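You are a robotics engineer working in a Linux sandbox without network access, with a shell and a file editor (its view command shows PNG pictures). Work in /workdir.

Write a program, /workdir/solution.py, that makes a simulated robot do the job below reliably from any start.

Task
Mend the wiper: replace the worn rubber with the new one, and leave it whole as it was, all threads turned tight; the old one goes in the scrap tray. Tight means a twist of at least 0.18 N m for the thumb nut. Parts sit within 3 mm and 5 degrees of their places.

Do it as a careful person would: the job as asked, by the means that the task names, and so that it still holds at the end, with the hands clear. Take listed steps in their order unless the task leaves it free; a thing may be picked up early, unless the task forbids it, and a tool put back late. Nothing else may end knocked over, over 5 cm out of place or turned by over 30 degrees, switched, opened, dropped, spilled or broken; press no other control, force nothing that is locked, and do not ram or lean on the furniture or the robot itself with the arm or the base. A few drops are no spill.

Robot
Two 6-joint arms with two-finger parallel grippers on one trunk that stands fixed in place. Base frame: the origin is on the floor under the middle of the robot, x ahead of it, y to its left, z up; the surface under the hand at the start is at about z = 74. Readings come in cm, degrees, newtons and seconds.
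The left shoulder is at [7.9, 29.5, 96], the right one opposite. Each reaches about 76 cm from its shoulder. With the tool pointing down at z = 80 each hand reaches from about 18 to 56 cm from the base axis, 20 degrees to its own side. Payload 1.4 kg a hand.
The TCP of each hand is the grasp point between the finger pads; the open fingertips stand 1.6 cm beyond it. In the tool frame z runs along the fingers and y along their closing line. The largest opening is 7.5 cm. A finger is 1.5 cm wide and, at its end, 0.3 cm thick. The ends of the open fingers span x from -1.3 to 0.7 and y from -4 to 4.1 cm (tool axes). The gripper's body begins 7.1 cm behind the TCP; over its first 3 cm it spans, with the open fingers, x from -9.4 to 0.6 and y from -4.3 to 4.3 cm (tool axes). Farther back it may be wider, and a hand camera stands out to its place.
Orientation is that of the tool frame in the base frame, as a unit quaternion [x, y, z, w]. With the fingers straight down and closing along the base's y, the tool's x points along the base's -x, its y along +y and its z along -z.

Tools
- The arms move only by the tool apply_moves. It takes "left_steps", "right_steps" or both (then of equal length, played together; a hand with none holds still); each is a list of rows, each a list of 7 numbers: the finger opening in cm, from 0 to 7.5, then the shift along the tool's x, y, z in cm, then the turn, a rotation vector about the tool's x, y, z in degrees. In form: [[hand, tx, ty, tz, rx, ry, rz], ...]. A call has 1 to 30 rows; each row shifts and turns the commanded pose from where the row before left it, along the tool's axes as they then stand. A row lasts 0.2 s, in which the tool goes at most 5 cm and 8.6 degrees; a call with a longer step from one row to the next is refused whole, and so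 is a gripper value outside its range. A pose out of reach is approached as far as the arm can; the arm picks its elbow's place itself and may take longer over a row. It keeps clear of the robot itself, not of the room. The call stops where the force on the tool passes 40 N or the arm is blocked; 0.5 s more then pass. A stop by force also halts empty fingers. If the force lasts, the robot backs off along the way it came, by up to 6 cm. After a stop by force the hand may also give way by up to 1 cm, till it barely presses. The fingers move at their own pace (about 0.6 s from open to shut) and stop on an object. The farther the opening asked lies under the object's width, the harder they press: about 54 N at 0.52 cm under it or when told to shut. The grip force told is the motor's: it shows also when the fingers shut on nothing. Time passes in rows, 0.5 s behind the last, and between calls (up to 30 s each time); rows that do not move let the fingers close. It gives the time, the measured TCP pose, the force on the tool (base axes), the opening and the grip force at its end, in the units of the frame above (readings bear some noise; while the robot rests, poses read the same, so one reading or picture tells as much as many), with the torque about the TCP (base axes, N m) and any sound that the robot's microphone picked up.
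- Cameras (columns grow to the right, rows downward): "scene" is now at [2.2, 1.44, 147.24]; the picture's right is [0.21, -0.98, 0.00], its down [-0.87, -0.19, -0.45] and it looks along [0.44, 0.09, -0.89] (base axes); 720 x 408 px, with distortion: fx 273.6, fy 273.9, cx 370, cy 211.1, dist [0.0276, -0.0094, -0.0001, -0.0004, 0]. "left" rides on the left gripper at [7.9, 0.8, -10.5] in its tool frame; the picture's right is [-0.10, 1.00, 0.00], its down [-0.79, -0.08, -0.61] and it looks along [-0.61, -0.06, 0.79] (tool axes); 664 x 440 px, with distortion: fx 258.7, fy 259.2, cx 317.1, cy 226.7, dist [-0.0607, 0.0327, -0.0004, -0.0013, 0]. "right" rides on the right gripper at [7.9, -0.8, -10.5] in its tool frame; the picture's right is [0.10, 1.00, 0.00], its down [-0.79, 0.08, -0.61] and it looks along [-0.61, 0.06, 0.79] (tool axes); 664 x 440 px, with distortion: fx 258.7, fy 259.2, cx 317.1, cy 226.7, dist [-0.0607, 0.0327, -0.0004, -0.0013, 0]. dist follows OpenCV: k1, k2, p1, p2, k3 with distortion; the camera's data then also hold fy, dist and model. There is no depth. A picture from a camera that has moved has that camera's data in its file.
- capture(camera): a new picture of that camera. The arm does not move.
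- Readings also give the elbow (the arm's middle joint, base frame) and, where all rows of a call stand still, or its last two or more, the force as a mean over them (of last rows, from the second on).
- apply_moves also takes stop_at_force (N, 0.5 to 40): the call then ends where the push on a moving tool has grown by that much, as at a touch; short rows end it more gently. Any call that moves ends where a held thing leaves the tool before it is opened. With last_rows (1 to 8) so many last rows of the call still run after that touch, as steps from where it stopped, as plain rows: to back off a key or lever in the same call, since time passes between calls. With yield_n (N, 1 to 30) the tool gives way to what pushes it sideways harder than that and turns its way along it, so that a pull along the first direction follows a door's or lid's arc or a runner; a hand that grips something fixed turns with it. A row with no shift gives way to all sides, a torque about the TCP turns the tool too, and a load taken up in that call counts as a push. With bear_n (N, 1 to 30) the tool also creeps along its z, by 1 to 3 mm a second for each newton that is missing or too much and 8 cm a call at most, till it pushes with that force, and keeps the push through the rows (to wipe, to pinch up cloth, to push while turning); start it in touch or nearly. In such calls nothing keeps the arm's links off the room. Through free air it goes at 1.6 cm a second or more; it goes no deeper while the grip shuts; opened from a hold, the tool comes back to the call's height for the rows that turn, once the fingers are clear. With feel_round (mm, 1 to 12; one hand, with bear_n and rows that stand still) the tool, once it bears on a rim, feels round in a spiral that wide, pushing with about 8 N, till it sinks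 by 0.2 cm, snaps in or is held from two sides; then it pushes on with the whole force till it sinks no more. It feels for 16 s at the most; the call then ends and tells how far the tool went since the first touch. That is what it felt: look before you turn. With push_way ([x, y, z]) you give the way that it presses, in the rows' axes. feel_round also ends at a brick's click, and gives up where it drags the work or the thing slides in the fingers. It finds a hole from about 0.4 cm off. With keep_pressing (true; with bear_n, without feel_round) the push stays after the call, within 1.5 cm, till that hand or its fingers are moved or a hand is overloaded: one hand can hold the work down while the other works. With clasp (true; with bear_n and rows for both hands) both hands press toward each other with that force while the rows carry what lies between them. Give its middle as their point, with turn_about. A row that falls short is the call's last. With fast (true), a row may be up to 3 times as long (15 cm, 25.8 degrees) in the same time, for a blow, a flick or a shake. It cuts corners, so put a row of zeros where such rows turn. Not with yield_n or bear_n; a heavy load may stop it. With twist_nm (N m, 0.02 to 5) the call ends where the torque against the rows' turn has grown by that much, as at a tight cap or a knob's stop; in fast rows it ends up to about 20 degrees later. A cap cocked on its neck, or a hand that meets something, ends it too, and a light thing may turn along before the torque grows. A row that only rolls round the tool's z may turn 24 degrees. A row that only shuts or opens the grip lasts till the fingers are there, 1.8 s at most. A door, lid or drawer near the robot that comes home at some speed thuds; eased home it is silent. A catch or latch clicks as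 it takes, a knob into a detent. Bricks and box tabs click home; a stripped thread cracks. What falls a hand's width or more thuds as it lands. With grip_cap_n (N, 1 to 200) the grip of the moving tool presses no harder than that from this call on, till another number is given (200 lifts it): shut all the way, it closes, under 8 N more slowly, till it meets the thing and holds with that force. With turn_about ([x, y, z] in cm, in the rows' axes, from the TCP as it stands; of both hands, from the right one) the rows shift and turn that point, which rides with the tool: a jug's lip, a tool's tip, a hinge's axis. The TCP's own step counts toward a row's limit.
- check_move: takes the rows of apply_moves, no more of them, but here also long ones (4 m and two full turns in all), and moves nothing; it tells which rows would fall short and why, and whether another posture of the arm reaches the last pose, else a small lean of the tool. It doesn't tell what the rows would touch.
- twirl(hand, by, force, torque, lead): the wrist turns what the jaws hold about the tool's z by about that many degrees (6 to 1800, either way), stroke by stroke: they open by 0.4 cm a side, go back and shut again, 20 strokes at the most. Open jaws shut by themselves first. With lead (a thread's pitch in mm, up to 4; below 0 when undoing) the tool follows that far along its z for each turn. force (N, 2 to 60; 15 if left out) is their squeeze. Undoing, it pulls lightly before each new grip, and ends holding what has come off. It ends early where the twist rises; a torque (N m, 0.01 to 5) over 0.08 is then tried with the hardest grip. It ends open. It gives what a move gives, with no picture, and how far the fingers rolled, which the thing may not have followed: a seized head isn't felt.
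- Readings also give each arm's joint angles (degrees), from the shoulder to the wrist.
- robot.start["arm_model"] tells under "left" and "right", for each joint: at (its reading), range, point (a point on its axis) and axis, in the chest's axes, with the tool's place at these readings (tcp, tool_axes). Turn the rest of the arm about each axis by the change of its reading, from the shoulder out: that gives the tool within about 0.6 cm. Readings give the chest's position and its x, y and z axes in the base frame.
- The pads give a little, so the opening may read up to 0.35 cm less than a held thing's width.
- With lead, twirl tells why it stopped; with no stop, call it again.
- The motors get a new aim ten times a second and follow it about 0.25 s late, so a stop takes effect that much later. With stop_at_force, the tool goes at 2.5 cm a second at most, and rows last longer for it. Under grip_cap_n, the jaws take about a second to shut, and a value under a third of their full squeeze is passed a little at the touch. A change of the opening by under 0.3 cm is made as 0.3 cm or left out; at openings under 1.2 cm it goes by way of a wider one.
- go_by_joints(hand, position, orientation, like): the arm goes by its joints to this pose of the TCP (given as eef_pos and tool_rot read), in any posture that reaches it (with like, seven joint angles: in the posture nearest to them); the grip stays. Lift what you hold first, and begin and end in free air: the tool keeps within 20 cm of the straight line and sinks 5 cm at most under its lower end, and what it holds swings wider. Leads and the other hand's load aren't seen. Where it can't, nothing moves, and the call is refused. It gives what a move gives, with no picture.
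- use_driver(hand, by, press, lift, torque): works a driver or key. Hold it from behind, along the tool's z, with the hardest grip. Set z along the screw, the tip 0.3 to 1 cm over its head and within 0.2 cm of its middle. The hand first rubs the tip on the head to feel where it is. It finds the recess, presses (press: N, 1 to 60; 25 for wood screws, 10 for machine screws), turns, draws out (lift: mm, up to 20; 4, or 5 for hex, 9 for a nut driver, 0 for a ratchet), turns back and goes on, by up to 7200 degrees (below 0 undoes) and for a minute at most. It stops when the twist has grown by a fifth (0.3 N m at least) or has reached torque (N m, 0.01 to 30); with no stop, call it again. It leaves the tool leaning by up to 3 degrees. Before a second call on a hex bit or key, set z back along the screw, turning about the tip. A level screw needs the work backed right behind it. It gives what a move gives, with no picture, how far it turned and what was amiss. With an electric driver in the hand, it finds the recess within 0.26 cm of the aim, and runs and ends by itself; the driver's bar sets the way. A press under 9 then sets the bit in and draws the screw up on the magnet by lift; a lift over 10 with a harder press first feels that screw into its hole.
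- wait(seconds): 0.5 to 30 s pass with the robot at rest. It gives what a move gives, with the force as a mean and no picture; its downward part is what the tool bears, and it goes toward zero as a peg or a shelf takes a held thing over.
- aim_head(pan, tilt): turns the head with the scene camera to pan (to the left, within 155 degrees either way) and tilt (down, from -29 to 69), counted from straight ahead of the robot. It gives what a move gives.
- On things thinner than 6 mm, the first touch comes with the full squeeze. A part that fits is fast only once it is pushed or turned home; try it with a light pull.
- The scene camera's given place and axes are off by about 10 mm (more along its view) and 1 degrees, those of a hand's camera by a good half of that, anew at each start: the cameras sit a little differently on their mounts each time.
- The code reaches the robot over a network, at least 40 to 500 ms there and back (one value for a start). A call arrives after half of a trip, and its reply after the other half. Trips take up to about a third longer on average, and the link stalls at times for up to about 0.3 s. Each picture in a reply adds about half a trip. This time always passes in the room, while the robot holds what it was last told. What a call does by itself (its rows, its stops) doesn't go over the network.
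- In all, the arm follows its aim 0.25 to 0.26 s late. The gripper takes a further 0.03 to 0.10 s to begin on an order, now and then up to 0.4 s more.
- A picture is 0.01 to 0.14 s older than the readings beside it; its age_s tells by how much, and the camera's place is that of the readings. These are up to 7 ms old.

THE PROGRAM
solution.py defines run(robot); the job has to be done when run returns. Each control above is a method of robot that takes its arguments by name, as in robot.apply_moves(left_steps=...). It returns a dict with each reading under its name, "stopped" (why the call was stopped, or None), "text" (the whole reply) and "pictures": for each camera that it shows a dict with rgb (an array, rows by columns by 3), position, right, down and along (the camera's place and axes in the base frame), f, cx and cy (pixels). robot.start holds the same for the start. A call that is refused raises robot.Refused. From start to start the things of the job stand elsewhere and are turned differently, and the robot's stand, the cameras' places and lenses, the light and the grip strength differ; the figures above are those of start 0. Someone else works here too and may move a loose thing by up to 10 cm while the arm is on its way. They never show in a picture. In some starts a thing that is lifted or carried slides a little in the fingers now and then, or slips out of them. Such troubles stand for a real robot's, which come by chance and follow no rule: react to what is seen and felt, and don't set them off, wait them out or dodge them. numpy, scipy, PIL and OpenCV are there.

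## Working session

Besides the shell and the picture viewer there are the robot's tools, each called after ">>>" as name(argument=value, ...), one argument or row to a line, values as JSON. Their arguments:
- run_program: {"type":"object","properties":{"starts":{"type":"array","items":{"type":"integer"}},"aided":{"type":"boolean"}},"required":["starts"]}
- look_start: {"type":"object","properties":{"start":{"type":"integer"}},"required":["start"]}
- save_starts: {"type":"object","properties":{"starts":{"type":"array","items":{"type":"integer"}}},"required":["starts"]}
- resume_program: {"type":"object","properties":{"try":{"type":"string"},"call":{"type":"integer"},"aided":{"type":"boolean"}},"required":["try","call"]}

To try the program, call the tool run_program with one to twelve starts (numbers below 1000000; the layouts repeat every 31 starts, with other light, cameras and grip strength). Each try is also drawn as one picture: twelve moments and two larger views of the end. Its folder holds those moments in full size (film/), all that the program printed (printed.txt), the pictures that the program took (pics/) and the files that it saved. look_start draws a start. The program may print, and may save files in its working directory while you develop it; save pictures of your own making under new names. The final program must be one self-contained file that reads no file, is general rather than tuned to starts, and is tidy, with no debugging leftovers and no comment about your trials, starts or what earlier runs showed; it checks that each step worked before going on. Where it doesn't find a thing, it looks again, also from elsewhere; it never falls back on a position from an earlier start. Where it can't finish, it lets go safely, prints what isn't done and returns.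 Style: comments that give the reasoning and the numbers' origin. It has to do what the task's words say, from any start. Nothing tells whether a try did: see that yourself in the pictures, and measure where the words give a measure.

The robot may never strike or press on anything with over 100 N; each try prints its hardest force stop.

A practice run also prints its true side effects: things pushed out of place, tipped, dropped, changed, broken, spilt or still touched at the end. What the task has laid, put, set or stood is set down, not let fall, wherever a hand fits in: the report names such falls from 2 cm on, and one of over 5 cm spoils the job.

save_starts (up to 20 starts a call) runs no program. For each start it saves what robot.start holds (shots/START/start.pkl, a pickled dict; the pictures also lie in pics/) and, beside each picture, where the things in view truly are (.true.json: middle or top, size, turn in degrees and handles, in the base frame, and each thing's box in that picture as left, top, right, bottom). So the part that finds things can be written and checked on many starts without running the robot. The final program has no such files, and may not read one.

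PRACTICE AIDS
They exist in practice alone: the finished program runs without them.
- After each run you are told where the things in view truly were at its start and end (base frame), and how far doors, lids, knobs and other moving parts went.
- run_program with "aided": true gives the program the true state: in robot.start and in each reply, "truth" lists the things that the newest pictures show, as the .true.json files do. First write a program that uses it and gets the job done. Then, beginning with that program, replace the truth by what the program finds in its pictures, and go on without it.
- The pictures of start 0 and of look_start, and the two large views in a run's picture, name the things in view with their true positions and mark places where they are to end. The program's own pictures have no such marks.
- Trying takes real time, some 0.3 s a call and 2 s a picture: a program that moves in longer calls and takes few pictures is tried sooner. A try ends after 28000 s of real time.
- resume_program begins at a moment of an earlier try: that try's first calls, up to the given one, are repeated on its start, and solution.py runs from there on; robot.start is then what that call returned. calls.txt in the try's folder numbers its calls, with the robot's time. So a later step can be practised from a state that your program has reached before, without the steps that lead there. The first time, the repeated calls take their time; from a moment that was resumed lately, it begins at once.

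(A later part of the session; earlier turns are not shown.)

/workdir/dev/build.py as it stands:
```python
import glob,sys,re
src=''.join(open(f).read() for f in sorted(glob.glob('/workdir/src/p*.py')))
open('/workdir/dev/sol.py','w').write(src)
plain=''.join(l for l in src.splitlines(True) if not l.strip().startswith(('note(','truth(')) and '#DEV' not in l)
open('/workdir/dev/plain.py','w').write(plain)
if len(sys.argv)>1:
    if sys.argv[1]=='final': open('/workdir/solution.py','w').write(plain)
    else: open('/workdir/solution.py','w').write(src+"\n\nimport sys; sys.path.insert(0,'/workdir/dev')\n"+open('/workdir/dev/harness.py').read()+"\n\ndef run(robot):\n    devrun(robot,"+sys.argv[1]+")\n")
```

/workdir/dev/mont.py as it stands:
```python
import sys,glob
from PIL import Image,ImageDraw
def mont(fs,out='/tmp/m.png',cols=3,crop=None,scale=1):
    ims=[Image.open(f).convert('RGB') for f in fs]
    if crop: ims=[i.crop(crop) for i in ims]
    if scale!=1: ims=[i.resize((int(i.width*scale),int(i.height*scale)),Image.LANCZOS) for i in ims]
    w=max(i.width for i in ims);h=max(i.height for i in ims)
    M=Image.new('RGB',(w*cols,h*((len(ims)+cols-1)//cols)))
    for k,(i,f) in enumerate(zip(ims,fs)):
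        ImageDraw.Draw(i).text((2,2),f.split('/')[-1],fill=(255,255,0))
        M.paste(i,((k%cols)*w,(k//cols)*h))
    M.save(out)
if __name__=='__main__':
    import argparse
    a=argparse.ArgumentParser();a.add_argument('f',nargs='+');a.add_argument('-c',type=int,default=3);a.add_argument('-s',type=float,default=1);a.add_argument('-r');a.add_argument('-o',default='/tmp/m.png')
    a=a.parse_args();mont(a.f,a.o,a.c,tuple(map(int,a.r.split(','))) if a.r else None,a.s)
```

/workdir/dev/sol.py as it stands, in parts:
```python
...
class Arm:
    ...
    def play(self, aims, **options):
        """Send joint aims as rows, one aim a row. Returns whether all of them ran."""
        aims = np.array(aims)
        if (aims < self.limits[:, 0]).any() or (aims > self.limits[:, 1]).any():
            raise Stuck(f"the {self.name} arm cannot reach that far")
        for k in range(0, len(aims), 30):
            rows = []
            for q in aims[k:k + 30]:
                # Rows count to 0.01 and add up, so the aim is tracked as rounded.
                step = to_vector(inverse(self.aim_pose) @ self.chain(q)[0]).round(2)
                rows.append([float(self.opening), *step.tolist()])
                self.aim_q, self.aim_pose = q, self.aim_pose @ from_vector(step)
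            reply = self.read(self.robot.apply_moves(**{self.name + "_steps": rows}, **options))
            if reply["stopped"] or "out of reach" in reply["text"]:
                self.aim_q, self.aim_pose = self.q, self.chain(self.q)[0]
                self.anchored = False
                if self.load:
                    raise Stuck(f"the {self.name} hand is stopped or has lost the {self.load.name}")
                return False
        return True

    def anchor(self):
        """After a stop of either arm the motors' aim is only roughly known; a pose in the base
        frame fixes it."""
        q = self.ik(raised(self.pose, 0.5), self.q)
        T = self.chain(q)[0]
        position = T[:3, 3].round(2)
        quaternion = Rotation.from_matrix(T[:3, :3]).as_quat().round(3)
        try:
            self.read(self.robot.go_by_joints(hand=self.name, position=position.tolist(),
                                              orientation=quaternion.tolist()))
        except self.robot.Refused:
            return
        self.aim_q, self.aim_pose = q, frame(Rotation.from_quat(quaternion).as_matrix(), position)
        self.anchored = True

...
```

```bash
cd /workdir && python3 dev/build.py final && cp solution.py dev/final_086.py && diff dev/final_075.py solution.py; grep -nE "note\(|truth|#DEV|pickle|imwrite" solution.py
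```

```text
377a378
> ON_EDGE = np.array([[-11, -0.45, 0], [11, 0.45, 4.5]])  # a rubber that stands on its long edge
520a522,525
>     def on_edge(self, eye):
>         """In the shade the worn rubber is no redder than the tray, but it has more green."""
>         return silhouette(ON_EDGE, eye, GREEN if self.colour == "green" else np.array([0, 1, -1]))
> 
1265a1271,1272
>                     if isinstance(thing, Rubber) and self.tip_over(arm, thing):
>                         raise Stuck(f"the {thing.name} has come to stand on its edge")
1364c1371
<         arm.load = arm.held = None
---
>         springy, arm.load, arm.held = isinstance(arm.load, Rubber), None, None
1365a1373,1374
>         if springy:     # the full grip squeezes a rubber by 3 mm, which is enough to make it jump
>             arm.grip(10)
1497a1507,1527
> 
>     def tip_over(self, arm, rubber):
>         """If the rubber is seen to stand on its long edge, push it over with the shut fingers, to
>         the side that has room. They go 3 cm high, which is midway between its top and the tray's
>         rim. Returns whether it stood so."""
>         view, foot = arm.look(), levelled(rubber.pose) @ shift(0, RUBBER.mean(0)[1], RUBBER[0, 2])
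>         fit = max((best_fit(view, rubber.on_edge, foot @ shift(y=y), FAIR) for y in range(-4, 5)),
>                   key=lambda fit: fit.merit)
>         if fit.share < SEEN + 0.1:      # the tray's rim may pass for a part of this shape
>             return False
>         stand = levelled(fit.pose)
>         room = self.tray.pose if rubber is self.worn and self.sight(arm, self.tray, view=view) else foot
>         way = np.copysign(1, (inverse(stand) @ room)[1, 3])
>         push = self.choose_grasp(arm, stand, list(grasps(ON_EDGE, 3.0)), [stand])
>         begin, end = (stand @ shift(y=y * way) @ push for y in (-2.5, 2))
>         arm.opening = 0.0
>         self.travel(arm, raised(begin, 4))
>         arm.glide(begin)
>         arm.glide(end)
>         rubber.pose, rubber.fallen = stand @ shift(0, 2.7 * way - RUBBER.mean(0)[1], -RUBBER[0, 2]), True
>         return True
```

>>> run_program(
  starts=[4050,4052,4053,4055,4056,4058,4060,4061,4064,4066,4069,4074],
  aided=false,
)

```text
start 4050: the program ran to its end; ended at 1316 s after 680 calls; force stops 0; side effects: none; picture: runs/086_start4050/film.png
truly, at the start (base frame, cm): wiper handle middle [41.4, -2.6, 75.8], turned -102.0 degrees; new rubber middle [51.4, -33.3, 75.0], turned -86.0 degrees; clamp bar middle [38.4, -2.0, 76.0], turned -102.0 degrees; thumb nut middle [39.7, 3.9, 77.2], turned -102.0 degrees; thumb nut middle [37.2, -7.9, 77.2], turned -102.0 degrees; worn rubber middle [37.5, -1.8, 75.0], turned -102.0 degrees; scrap top [54.0, 25.4, 74.4], turned -100.0 degrees; spare rubber board middle [54.3, -28.7, 74.3], turned -90.0 degrees; scrap tray middle [54.0, 25.4, 75.1], turned -100.0 degrees
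truly, at the end (base frame, cm): wiper handle middle [40.9, -1.8, 75.8], turned -102.0 degrees; new rubber middle [37.1, -0.9, 75.0], turned -102.0 degrees; clamp bar middle [38.0, -1.2, 76.0], turned -102.0 degrees; thumb nut middle [39.2, 4.7, 77.2], turned -101.0 degrees; thumb nut middle [36.7, -7.0, 77.2], turned -114.0 degrees; worn rubber middle [54.2, 25.4, 74.8], turned -10.0 degrees; scrap top [54.1, 25.4, 74.4], turned -100.0 degrees; spare rubber board middle [54.3, -28.7, 74.3], turned -90.0 degrees; scrap tray middle [54.1, 25.4, 75.1], turned -100.0 degrees
The right nut is tight: the hand reads 0.34 N m.
The left nut is tight: the hand reads 0.33 N m.
The wiper is mended, and the worn rubber lies in the scrap tray.

start 4052: the program ran to its end; ended at 1221 s after 664 calls; force stops 0; side effects: none; picture: runs/086_start4052/film.png
truly, at the start (base frame, cm): wiper handle middle [45.3, -3.0, 75.8], turned -130.0 degrees; new rubber middle [51.8, -27.0, 75.0], turned -171.0 degrees; clamp bar middle [43.0, -1.1, 76.0], turned -130.0 degrees; thumb nut middle [46.9, 3.5, 77.2], turned -130.0 degrees; thumb nut middle [39.1, -5.7, 77.2], turned -130.0 degrees; worn rubber middle [42.3, -0.5, 75.0], turned -130.0 degrees; scrap top [51.7, 24.9, 74.4], turned -97.0 degrees; scrap tray middle [51.7, 24.9, 75.1], turned -97.0 degrees; spare rubber board middle [53.0, -24.9, 74.3], turned -83.0 degrees
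truly, at the end (base frame, cm): wiper handle middle [44.9, -2.8, 75.8], turned -128.0 degrees; new rubber middle [41.9, -0.3, 75.0], turned -128.0 degrees; clamp bar middle [42.5, -1.0, 76.0], turned -128.0 degrees; thumb nut middle [46.3, 3.8, 77.2], turned -117.0 degrees; thumb nut middle [38.8, -5.7, 77.2], turned -126.0 degrees; worn rubber middle [52.0, 24.8, 74.8], turned -7.0 degrees; scrap top [51.7, 24.9, 74.4], turned -97.0 degrees; scrap tray middle [51.7, 24.9, 75.1], turned -97.0 degrees; spare rubber board middle [53.0, -24.9, 74.3], turned -83.0 degrees
Trying again, because the thumb nut has just been moved.
The right nut is tight: the hand reads 0.33 N m.
The left nut is tight: the hand reads 0.33 N m.
The wiper is mended, and the worn rubber lies in the scrap tray.

start 4053: the program ran to its end; ended at 1166 s after 734 calls; force stops 0; side effects: none; picture: runs/086_start4053/film.png
truly, at the start (base frame, cm): wiper handle middle [46.6, 0.1, 75.8], turned -38.0 degrees; new rubber middle [56.9, -23.8, 75.0], turned 1.0 degrees; clamp bar middle [44.7, -2.2, 76.0], turned -38.0 degrees; thumb nut middle [40.0, 1.5, 77.2], turned -38.0 degrees; thumb nut middle [49.5, -5.9, 77.2], turned -38.0 degrees; worn rubber middle [44.1, -3.0, 75.0], turned -38.0 degrees; scrap top [58.6, 24.4, 74.4], turned -72.0 degrees; scrap tray middle [58.6, 24.4, 75.1], turned -72.0 degrees
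truly, at the end (base frame, cm): wiper handle middle [45.6, 0.1, 75.8], turned -41.0 degrees; new rubber middle [42.9, -2.8, 75.0], turned -41.0 degrees; clamp bar middle [43.6, -2.2, 76.0], turned -41.0 degrees; thumb nut middle [39.1, 1.7, 77.2], turned 5.0 degrees; thumb nut middle [48.2, -6.1, 77.2], turned 53.0 degrees; worn rubber middle [58.8, 24.4, 74.8], turned 17.0 degrees; scrap top [58.7, 24.5, 74.4], turned -73.0 degrees; scrap tray middle [58.7, 24.5, 75.1], turned -73.0 degrees; spare rubber board middle [58.3, -24.4, 74.3], turned -74.0 degrees
Trying again, because the right hand is stopped or has lost the thumb nut.
Trying again, because the left hand is stopped or has lost the thumb nut.
Trying again, because the right hand is stopped or has lost the new rubber.
The right nut is tight: the hand reads 0.33 N m.
The left nut is tight: the hand reads 0.40 N m.
The wiper is mended, and the worn rubber lies in the scrap tray.

start 4055: the program ran to its end; ended at 1067 s after 661 calls; force stops 0; side effects: none; picture: runs/086_start4055/film.png
truly, at the start (base frame, cm): wiper handle middle [50.2, -9.3, 75.8], turned -124.0 degrees; new rubber middle [53.0, -34.7, 75.0], turned 60.0 degrees; clamp bar middle [47.7, -7.6, 76.0], turned -124.0 degrees; thumb nut middle [51.0, -2.6, 77.2], turned -124.0 degrees; thumb nut middle [44.3, -12.6, 77.2], turned -124.0 degrees; worn rubber middle [46.9, -7.1, 75.0], turned -124.0 degrees; scrap tray middle [63.5, 15.1, 75.1], turned -79.0 degrees
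truly, at the end (base frame, cm): wiper handle middle [49.8, -9.0, 75.8], turned -123.0 degrees; new rubber middle [46.6, -6.7, 75.0], turned -123.0 degrees; clamp bar middle [47.2, -7.4, 76.0], turned -123.0 degrees; thumb nut middle [50.6, -2.3, 77.2], turned -135.0 degrees; thumb nut middle [44.0, -12.3, 77.2], turned -138.0 degrees; worn rubber middle [64.9, 16.2, 74.8], turned 11.0 degrees; scrap top [63.7, 15.2, 74.4], turned -79.0 degrees; spare rubber board middle [60.2, -39.9, 74.3], turned -109.0 degrees
The right nut is tight: the hand reads 0.42 N m.
The left nut is tight: the hand reads 0.36 N m.
The wiper is mended, and the worn rubber lies in the scrap tray.

start 4056: the program ran to its end; ended at 1286 s after 647 calls; force stops 0; side effects: none; picture: runs/086_start4056/film.png
truly, at the start (base frame, cm): wiper handle middle [48.9, 1.3, 75.8], turned -50.0 degrees; new rubber middle [52.4, -27.2, 75.0], turned -64.0 degrees; clamp bar middle [46.6, -0.7, 76.0], turned -50.0 degrees; thumb nut middle [42.7, 3.9, 77.2], turned -50.0 degrees; thumb nut middle [50.5, -5.3, 77.2], turned -50.0 degrees; worn rubber middle [45.9, -1.3, 75.0], turned -50.0 degrees; scrap top [53.0, 25.3, 74.4], turned -83.0 degrees; spare rubber board middle [52.5, -23.8, 74.3], turned -80.0 degrees; scrap tray middle [53.0, 25.3, 75.1], turned -83.0 degrees
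truly, at the end (base frame, cm): wiper handle middle [48.0, 0.8, 75.8], turned -53.0 degrees; new rubber middle [44.8, -1.5, 75.0], turned -52.0 degrees; clamp bar middle [45.6, -1.1, 76.0], turned -53.0 degrees; thumb nut middle [42.0, 3.8, 77.2], turned -50.0 degrees; thumb nut middle [49.3, -5.8, 77.2], turned -51.0 degrees; worn rubber middle [53.5, 25.5, 74.8], turned 7.0 degrees; scrap top [53.0, 25.3, 74.4], turned -83.0 degrees; spare rubber board middle [52.5, -23.8, 74.3], turned -80.0 degrees; scrap tray middle [53.0, 25.3, 75.1], turned -83.0 degrees
The right nut is tight: the hand reads 0.34 N m.
The left nut is tight: the hand reads 0.39 N m.
The wiper is mended, and the worn rubber lies in the scrap tray.

start 4058: the program ran to its end; ended at 1241 s after 654 calls; force stops 0; side effects: none; picture: runs/086_start4058/film.png
truly, at the start (base frame, cm): wiper handle middle [37.6, -2.6, 75.8], turned -88.0 degrees; new rubber middle [50.5, -27.7, 75.0], turned -135.0 degrees; clamp bar middle [34.6, -2.7, 76.0], turned -88.0 degrees; thumb nut middle [34.3, 3.3, 77.2], turned -88.0 degrees; thumb nut middle [34.8, -8.7, 77.2], turned -88.0 degrees; worn rubber middle [33.6, -2.7, 75.0], turned -88.0 degrees; scrap top [52.9, 19.1, 74.4], turned -98.0 degrees; scrap tray middle [52.9, 19.1, 75.1], turned -98.0 degrees; spare rubber board middle [51.0, -31.0, 74.3], turned -118.0 degrees
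truly, at the end (base frame, cm): wiper handle middle [36.8, -2.1, 75.8], turned -88.0 degrees; new rubber middle [32.9, -2.1, 75.0], turned -88.0 degrees; clamp bar middle [33.7, -2.2, 76.0], turned -88.0 degrees; thumb nut middle [33.5, 3.8, 77.2], turned -90.0 degrees; thumb nut middle [34.0, -8.2, 77.2], turned -96.0 degrees; worn rubber middle [53.2, 19.0, 74.8], turned -8.0 degrees; scrap top [52.9, 19.1, 74.4], turned -98.0 degrees; spare rubber board middle [51.0, -31.0, 74.3], turned -118.0 degrees; scrap tray middle [52.9, 19.1, 75.1], turned -98.0 degrees
The right nut is tight: the hand reads 0.34 N m.
The left nut is tight: the hand reads 0.36 N m.
The wiper is mended, and the worn rubber lies in the scrap tray.

start 4060: the program ran to its end; ended at 1225 s after 672 calls; force stops 0; side effects: none; picture: runs/086_start4060/film.png
truly, at the start (base frame, cm): wiper handle middle [53.5, 11.3, 75.8], turned -132.0 degrees; new rubber middle [54.5, -14.7, 75.0], turned -56.0 degrees; clamp bar middle [51.3, 13.3, 76.0], turned -132.0 degrees; thumb nut middle [55.3, 17.8, 77.2], turned -132.0 degrees; thumb nut middle [47.3, 8.9, 77.2], turned -132.0 degrees; worn rubber middle [50.6, 13.9, 75.0], turned -132.0 degrees; scrap top [54.1, 35.1, 74.4], turned -84.0 degrees; scrap tray middle [54.1, 35.1, 75.1], turned -84.0 degrees; spare rubber board middle [51.8, -15.5, 74.3], turned -100.0 degrees
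truly, at the end (base frame, cm): wiper handle middle [52.9, 11.2, 75.8], turned -133.0 degrees; new rubber middle [50.1, 14.0, 75.0], turned -133.0 degrees; clamp bar middle [50.7, 13.2, 76.0], turned -133.0 degrees; thumb nut middle [54.8, 17.6, 77.2], turned -110.0 degrees; thumb nut middle [46.6, 8.9, 77.2], turned -113.0 degrees; worn rubber middle [53.9, 35.4, 74.8], turned 6.0 degrees; scrap top [54.1, 35.1, 74.4], turned -84.0 degrees; scrap tray middle [54.1, 35.1, 75.1], turned -84.0 degrees; spare rubber board middle [51.8, -15.6, 74.3], turned -100.0 degrees
The right nut is tight: the hand reads 0.38 N m.
The left nut is tight: the hand reads 0.41 N m.
The wiper is mended, and the worn rubber lies in the scrap tray.

start 4061: the program ran to its end; ended at 1334 s after 775 calls; force stops 0; side effects: none; picture: runs/086_start4061/film.png
truly, at the start (base frame, cm): wiper handle middle [46.7, 8.8, 75.8], turned -35.0 degrees; new rubber middle [50.8, -11.7, 75.0], turned -27.0 degrees; clamp bar middle [45.0, 6.4, 76.0], turned -35.0 degrees; thumb nut middle [40.1, 9.9, 77.2], turned -35.0 degrees; thumb nut middle [49.9, 2.9, 77.2], turned -35.0 degrees; worn rubber middle [44.4, 5.6, 75.0], turned -35.0 degrees; scrap top [54.4, 27.3, 74.4], turned -87.0 degrees; scrap tray middle [54.4, 27.3, 75.1], turned -87.0 degrees; spare rubber board middle [54.5, -17.5, 74.3], turned -90.0 degrees
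truly, at the end (base frame, cm): wiper handle middle [46.0, 8.9, 75.8], turned -38.0 degrees; new rubber middle [43.5, 5.9, 75.0], turned -38.0 degrees; clamp bar middle [44.2, 6.5, 76.0], turned -38.0 degrees; thumb nut middle [39.4, 10.3, 77.2], turned -44.0 degrees; thumb nut middle [48.9, 2.9, 77.2], turned 93.0 degrees; worn rubber middle [55.0, 27.2, 74.8], turned 3.0 degrees; scrap top [54.4, 27.4, 74.4], turned -87.0 degrees; scrap tray middle [54.4, 27.4, 75.1], turned -87.0 degrees; spare rubber board middle [54.5, -17.5, 74.3], turned -90.0 degrees
Trying again, because the right hand is stopped or has lost the thumb nut.
The right nut is tight: the hand reads 0.35 N m.
The left nut is tight: the hand reads 0.49 N m.
The wiper is mended, and the worn rubber lies in the scrap tray.

start 4064: the program ran to its end; ended at 693 s after 352 calls; force stops 0; side effects: none; picture: runs/086_start4064/film.png
truly, at the start (base frame, cm): wiper handle middle [41.7, -9.3, 75.8], turned -52.0 degrees; new rubber middle [50.1, -38.6, 75.0], turned 51.0 degrees; clamp bar middle [39.3, -11.1, 76.0], turned -52.0 degrees; thumb nut middle [35.6, -6.4, 77.2], turned -52.0 degrees; thumb nut middle [43.0, -15.8, 77.2], turned -52.0 degrees; worn rubber middle [38.6, -11.7, 75.0], turned -52.0 degrees; scrap top [51.4, 15.1, 74.4], turned -90.0 degrees; spare rubber board middle [52.3, -33.4, 74.3], turned -90.0 degrees; scrap tray middle [51.4, 15.1, 75.1], turned -90.0 degrees
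truly, at the end (base frame, cm): wiper handle middle [36.3, -4.5, 75.8], turned -88.0 degrees; new rubber middle [50.1, -38.6, 75.0], turned 51.0 degrees; clamp bar middle [31.1, 0.4, 76.6], turned -89.0 degrees; thumb nut middle [28.8, 17.3, 74.7], turned -96.0 degrees; thumb nut middle [26.3, -18.9, 74.7], turned -126.0 degrees; worn rubber middle [32.3, -4.6, 75.0], turned -88.0 degrees; scrap top [51.4, 15.1, 74.4], turned -90.0 degrees; spare rubber board middle [52.3, -33.4, 74.3], turned -90.0 degrees; scrap tray middle [51.4, 15.1, 75.1], turned -90.0 degrees
Trying again, because the left hand is stopped or has lost the thumb nut.
Trying again, because the left hand is stopped or has lost the clamp bar.
Trying again, because the clamp bar is no longer where it was.
Trying again, because the left hand has missed the clamp bar.
Trying again, because the left hand has missed the clamp bar.
Trying again, because the clamp bar is no longer where it was.
Trying again, because the left hand has missed the clamp bar.
Trying again, because the clamp bar is no longer where it was.
Trying again, because the clamp bar is no longer where it was.
Trying again, because the left arm cannot reach that far.
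Stopped, because the clamp bar is no longer where it was. Not done: take off the clamp bar; put the worn rubber in the scrap tray; fit the new rubber; fit the clamp bar; screw on the right nut; screw on the left nut; make sure that the right nut is tight; make sure that the left nut is tight; put the wiper back in its place

start 4066: the program ran to its end; ended at 1296 s after 740 calls; force stops 0; side effects: none; picture: runs/086_start4066/film.png
truly, at the start (base frame, cm): wiper handle middle [37.7, -0.5, 75.8], turned -57.0 degrees; new rubber middle [51.2, -34.7, 75.0], turned 122.0 degrees; clamp bar middle [35.2, -2.1, 76.0], turned -57.0 degrees; thumb nut middle [31.9, 2.9, 77.2], turned -57.0 degrees; thumb nut middle [38.5, -7.1, 77.2], turned -57.0 degrees; worn rubber middle [34.4, -2.6, 75.0], turned -57.0 degrees; scrap top [54.2, 21.6, 74.4], turned -103.0 degrees; spare rubber board middle [50.4, -30.8, 74.3], turned -88.0 degrees; scrap tray middle [54.2, 21.6, 75.1], turned -103.0 degrees
truly, at the end (base frame, cm): wiper handle middle [37.2, -0.3, 75.8], turned -60.0 degrees; new rubber middle [33.8, -2.2, 75.0], turned -59.0 degrees; clamp bar middle [34.5, -1.8, 76.0], turned -59.0 degrees; thumb nut middle [31.5, 3.3, 77.2], turned -53.0 degrees; thumb nut middle [37.6, -7.0, 77.2], turned -62.0 degrees; worn rubber middle [53.9, 21.6, 74.8], turned -13.0 degrees; scrap top [54.2, 21.6, 74.4], turned -103.0 degrees; spare rubber board middle [50.4, -30.8, 74.3], turned -88.0 degrees; scrap tray middle [54.2, 21.6, 75.1], turned -103.0 degrees
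Trying again, because the left hand is stopped or has lost the clamp bar.
The right nut is tight: the hand reads 0.38 N m.
The left nut is tight: the hand reads 0.33 N m.
The wiper is mended, and the worn rubber lies in the scrap tray.

start 4069: the program ran to its end; ended at 1351 s after 793 calls; force stops 0; side effects: none; picture: runs/086_start4069/film.png
truly, at the start (base frame, cm): wiper handle middle [42.0, 5.6, 75.8], turned -72.0 degrees; new rubber middle [55.9, -20.7, 75.0], turned -112.0 degrees; clamp bar middle [39.1, 4.7, 76.0], turned -72.0 degrees; thumb nut middle [37.3, 10.4, 77.2], turned -72.0 degrees; thumb nut middle [40.9, -1.0, 77.2], turned -72.0 degrees; worn rubber middle [38.2, 4.4, 75.0], turned -72.0 degrees; scrap top [53.1, 31.1, 74.4], turned -84.0 degrees; scrap tray middle [53.1, 31.1, 75.1], turned -84.0 degrees; spare rubber board middle [52.0, -22.1, 74.3], turned -85.0 degrees
truly, at the end (base frame, cm): wiper handle middle [42.2, 4.6, 75.8], turned -75.0 degrees; new rubber middle [38.4, 3.6, 75.0], turned -75.0 degrees; clamp bar middle [39.3, 3.7, 76.0], turned -74.0 degrees; thumb nut middle [37.7, 9.5, 77.2], turned -74.0 degrees; thumb nut middle [40.8, -2.0, 77.2], turned -90.0 degrees; worn rubber middle [53.4, 31.2, 74.8], turned 6.0 degrees; scrap top [53.2, 31.1, 74.4], turned -84.0 degrees; scrap tray middle [53.2, 31.1, 75.1], turned -84.0 degrees; spare rubber board middle [52.0, -22.1, 74.3], turned -85.0 degrees
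Trying again, because the clamp bar is no longer where it was.
The right nut is tight: the hand reads 0.34 N m.
The left nut is tight: the hand reads 0.39 N m.
The wiper is mended, and the worn rubber lies in the scrap tray.

start 4074: the program ran to its end; ended at 1540 s after 792 calls; force stops 0; side effects: none; picture: runs/086_start4074/film.png
truly, at the start (base frame, cm): wiper handle middle [53.2, -5.6, 75.8], turned -59.0 degrees; new rubber middle [55.9, -23.7, 75.0], turned -177.0 degrees; clamp bar middle [50.6, -7.1, 76.0], turned -59.0 degrees; thumb nut middle [47.5, -1.9, 77.2], turned -59.0 degrees; thumb nut middle [53.6, -12.2, 77.2], turned -59.0 degrees; worn rubber middle [49.8, -7.6, 75.0], turned -59.0 degrees; scrap top [52.9, 24.5, 74.4], turned -109.0 degrees; spare rubber board middle [54.5, -27.5, 74.3], turned -90.0 degrees; scrap tray middle [52.9, 24.5, 75.1], turned -109.0 degrees
truly, at the end (base frame, cm): wiper handle middle [51.9, -5.8, 75.8], turned -61.0 degrees; new rubber middle [48.5, -7.6, 75.0], turned -61.0 degrees; clamp bar middle [49.2, -7.3, 76.0], turned -61.0 degrees; thumb nut middle [46.4, -2.0, 77.2], turned -51.0 degrees; thumb nut middle [52.2, -12.5, 77.2], turned -71.0 degrees; worn rubber middle [53.0, 24.3, 74.8], turned -19.0 degrees; scrap top [52.9, 24.5, 74.4], turned -109.0 degrees; spare rubber board middle [54.5, -27.5, 74.3], turned -90.0 degrees; scrap tray middle [52.9, 24.5, 75.1], turned -109.0 degrees
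Trying again, because the right hand is stopped or has lost the thumb nut.
The right nut is tight: the hand reads 0.38 N m.
The left nut is tight: the hand reads 0.39 N m.
The wiper is mended, and the worn rubber lies in the scrap tray.
```

```bash
cd /workdir; ls runs/086_start4064/pics | grep png | tr '\n' ' ' | cut -c900-; echo; grep -c capture runs/086_start4064/calls.txt; awk '$1>225' runs/086_start4064/calls.txt | sed 's/apply_moves/m/;s/capture/C/;s/go_by_joints/J/;s/ s / /' | tr '\n' ';'
```

```text
ft.png 307_left.png 309_left.png 311_left.png 314_left.png 324_left.png 326_left.png 329_left.png 331_left.png 338_left.png 340_left.png 342_left.png 346_left.png 348_left.png 350_left.png 352_left.png 364_left.png 366_left.png 368_left.png 372_left.png 375_left.png 377_left.png 379_left.png 381_left.png 385_left.png 387_left.png 390_left.png 393_left.png 395_left.png 397_left.png 

93
226 425.7 m;227 426.6 m;228 427.7 m;229 429.6 m;230 430.6 J;231 432.1 m;232 432.3 C;233 435.4 m;234 435.6 C;235 439.1 m;236 439.3 C;237 442.6 m;238 442.8 C;239 445.1 m;240 445.3 C;241 447.8 m;242 448.0 C;243 450.5 m;244 451.8 m;245 453.1 m;246 454.4 m;247 455.7 m;248 457.0 m;249 458.7 m;250 461.2 m;251 461.4 C;252 463.0 m;253 465.4 m;254 466.4 m;255 467.5 m;256 469.4 m;257 470.3 J;258 472.2 m;259 472.5 C;260 478.2 m;261 478.4 C;262 484.8 m;263 485.0 C;264 488.4 m;265 490.5 m;266 490.7 C;267 495.7 m;268 495.9 C;269 502.1 m;270 502.4 C;271 506.6 m;272 506.8 C;273 511.7 m;274 513.0 m;275 514.3 m;276 515.7 m;277 517.0 m;278 517.9 m;279 519.0 m;280 520.9 m;281 523.0 m;282 523.3 C;283 527.7 m;284 527.9 C;285 533.7 m;286 533.9 C;287 538.1 m;288 538.3 C;289 543.1 m;290 544.8 m;291 545.6 m;292 546.8 m;293 548.7 m;294 550.9 m;295 551.0 C;296 554.8 m;297 555.0 C;298 561.0 m;299 561.2 C;300 566.0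 m;301 567.9 m;302 568.1 C;303 573.4 m;304 573.6 C;305 579.6 m;306 579.8 C;307 586.6 m;308 586.8 C;309 592.0 m;310 593.2 m;311 594.9 m;312 596.2 m;313 597.5 m;314 598.9 m;315 599.8 m;316 600.9 m;317 602.8 m;318 604.9 m;319 605.2 C;320 610.6 m;321 610.8 C;322 616.5 m;323 616.7 C;324 621.2 m;325 623.2 m;326 625.1 m;327 625.3 C;328 628.8 m;329 629.0 C;330 634.6 m;331 634.9 C;332 641.2 m;333 641.4 C;334 646.6 m;335 646.8 C;336 651.1 m;337 653.0 m;338 654.9 m;339 655.1 C;340 660.3 m;341 660.5 C;342 666.3 m;343 666.5 C;344 670.8 m;345 672.8 m;346 673.0 C;347 678.0 m;348 678.2 C;349 684.9 m;350 685.1 C;351 689.4 m;352 693.0 m;
```

View /workdir/runs/086_start4064/film.png

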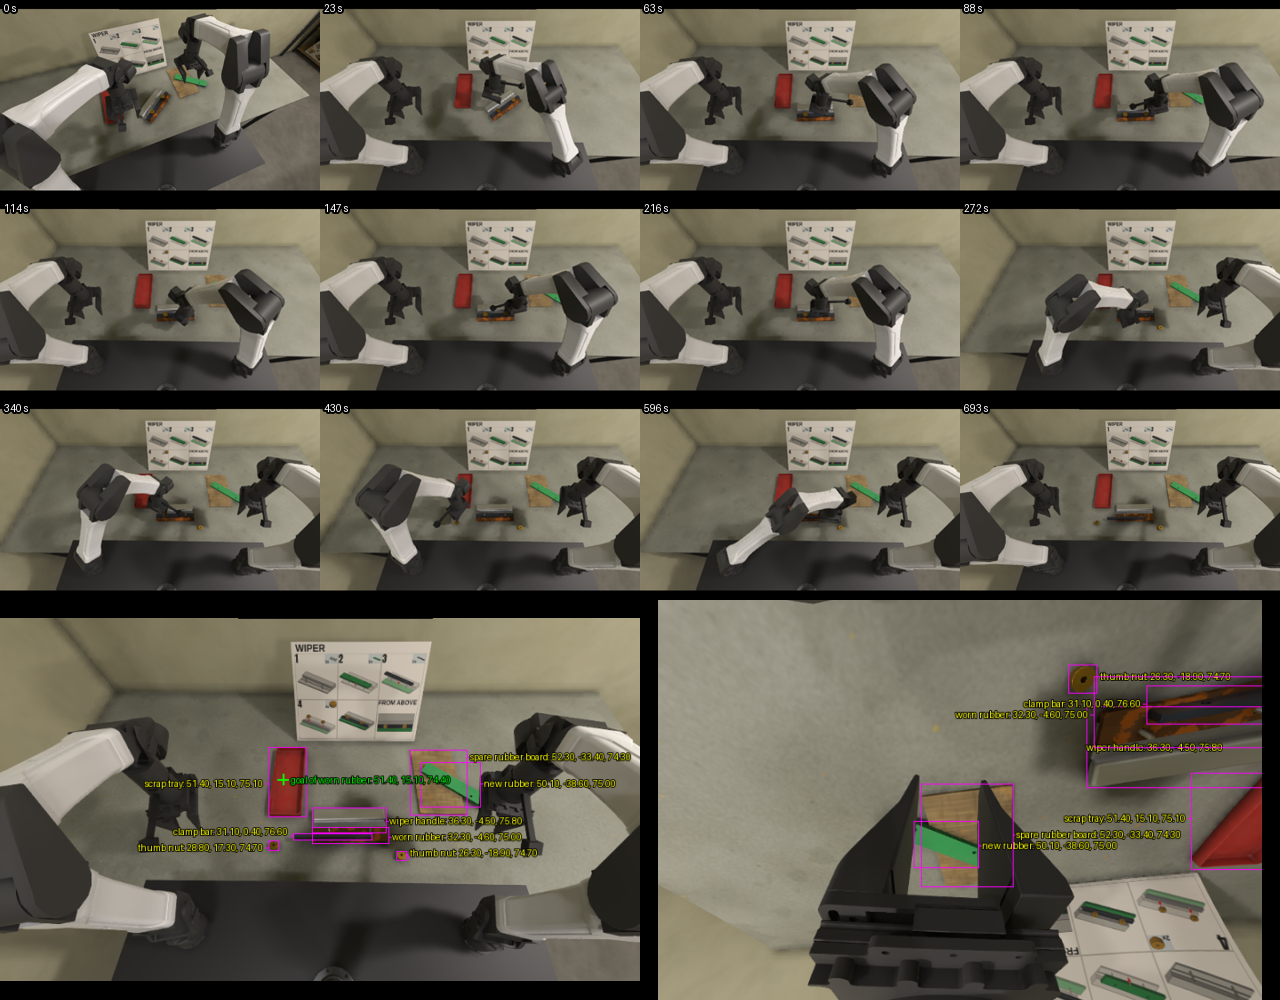

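```bash
cd /workdir/runs/086_start4064/pics && ls | grep left.png | tail -36 | tr '\n' ' ' ; python3 /workdir/dev/mont.py $(ls | grep left.png | tail -32 | head -9) -c 3 -s 1.0 -r 100,0,560,340
```

```text
277_left.png 279_left.png 281_left.png 291_left.png 299_left.png 302_left.png 304_left.png 307_left.png 309_left.png 311_left.png 314_left.png 324_left.png 326_left.png 329_left.png 331_left.png 338_left.png 340_left.png 342_left.png 346_left.png 348_left.png 350_left.png 352_left.png 364_left.png 366_left.png 368_left.png 372_left.png 375_left.png 377_left.png 379_left.png 381_left.png 385_left.png 387_left.png 390_left.png 393_left.png 395_left.png 397_left.png 
```

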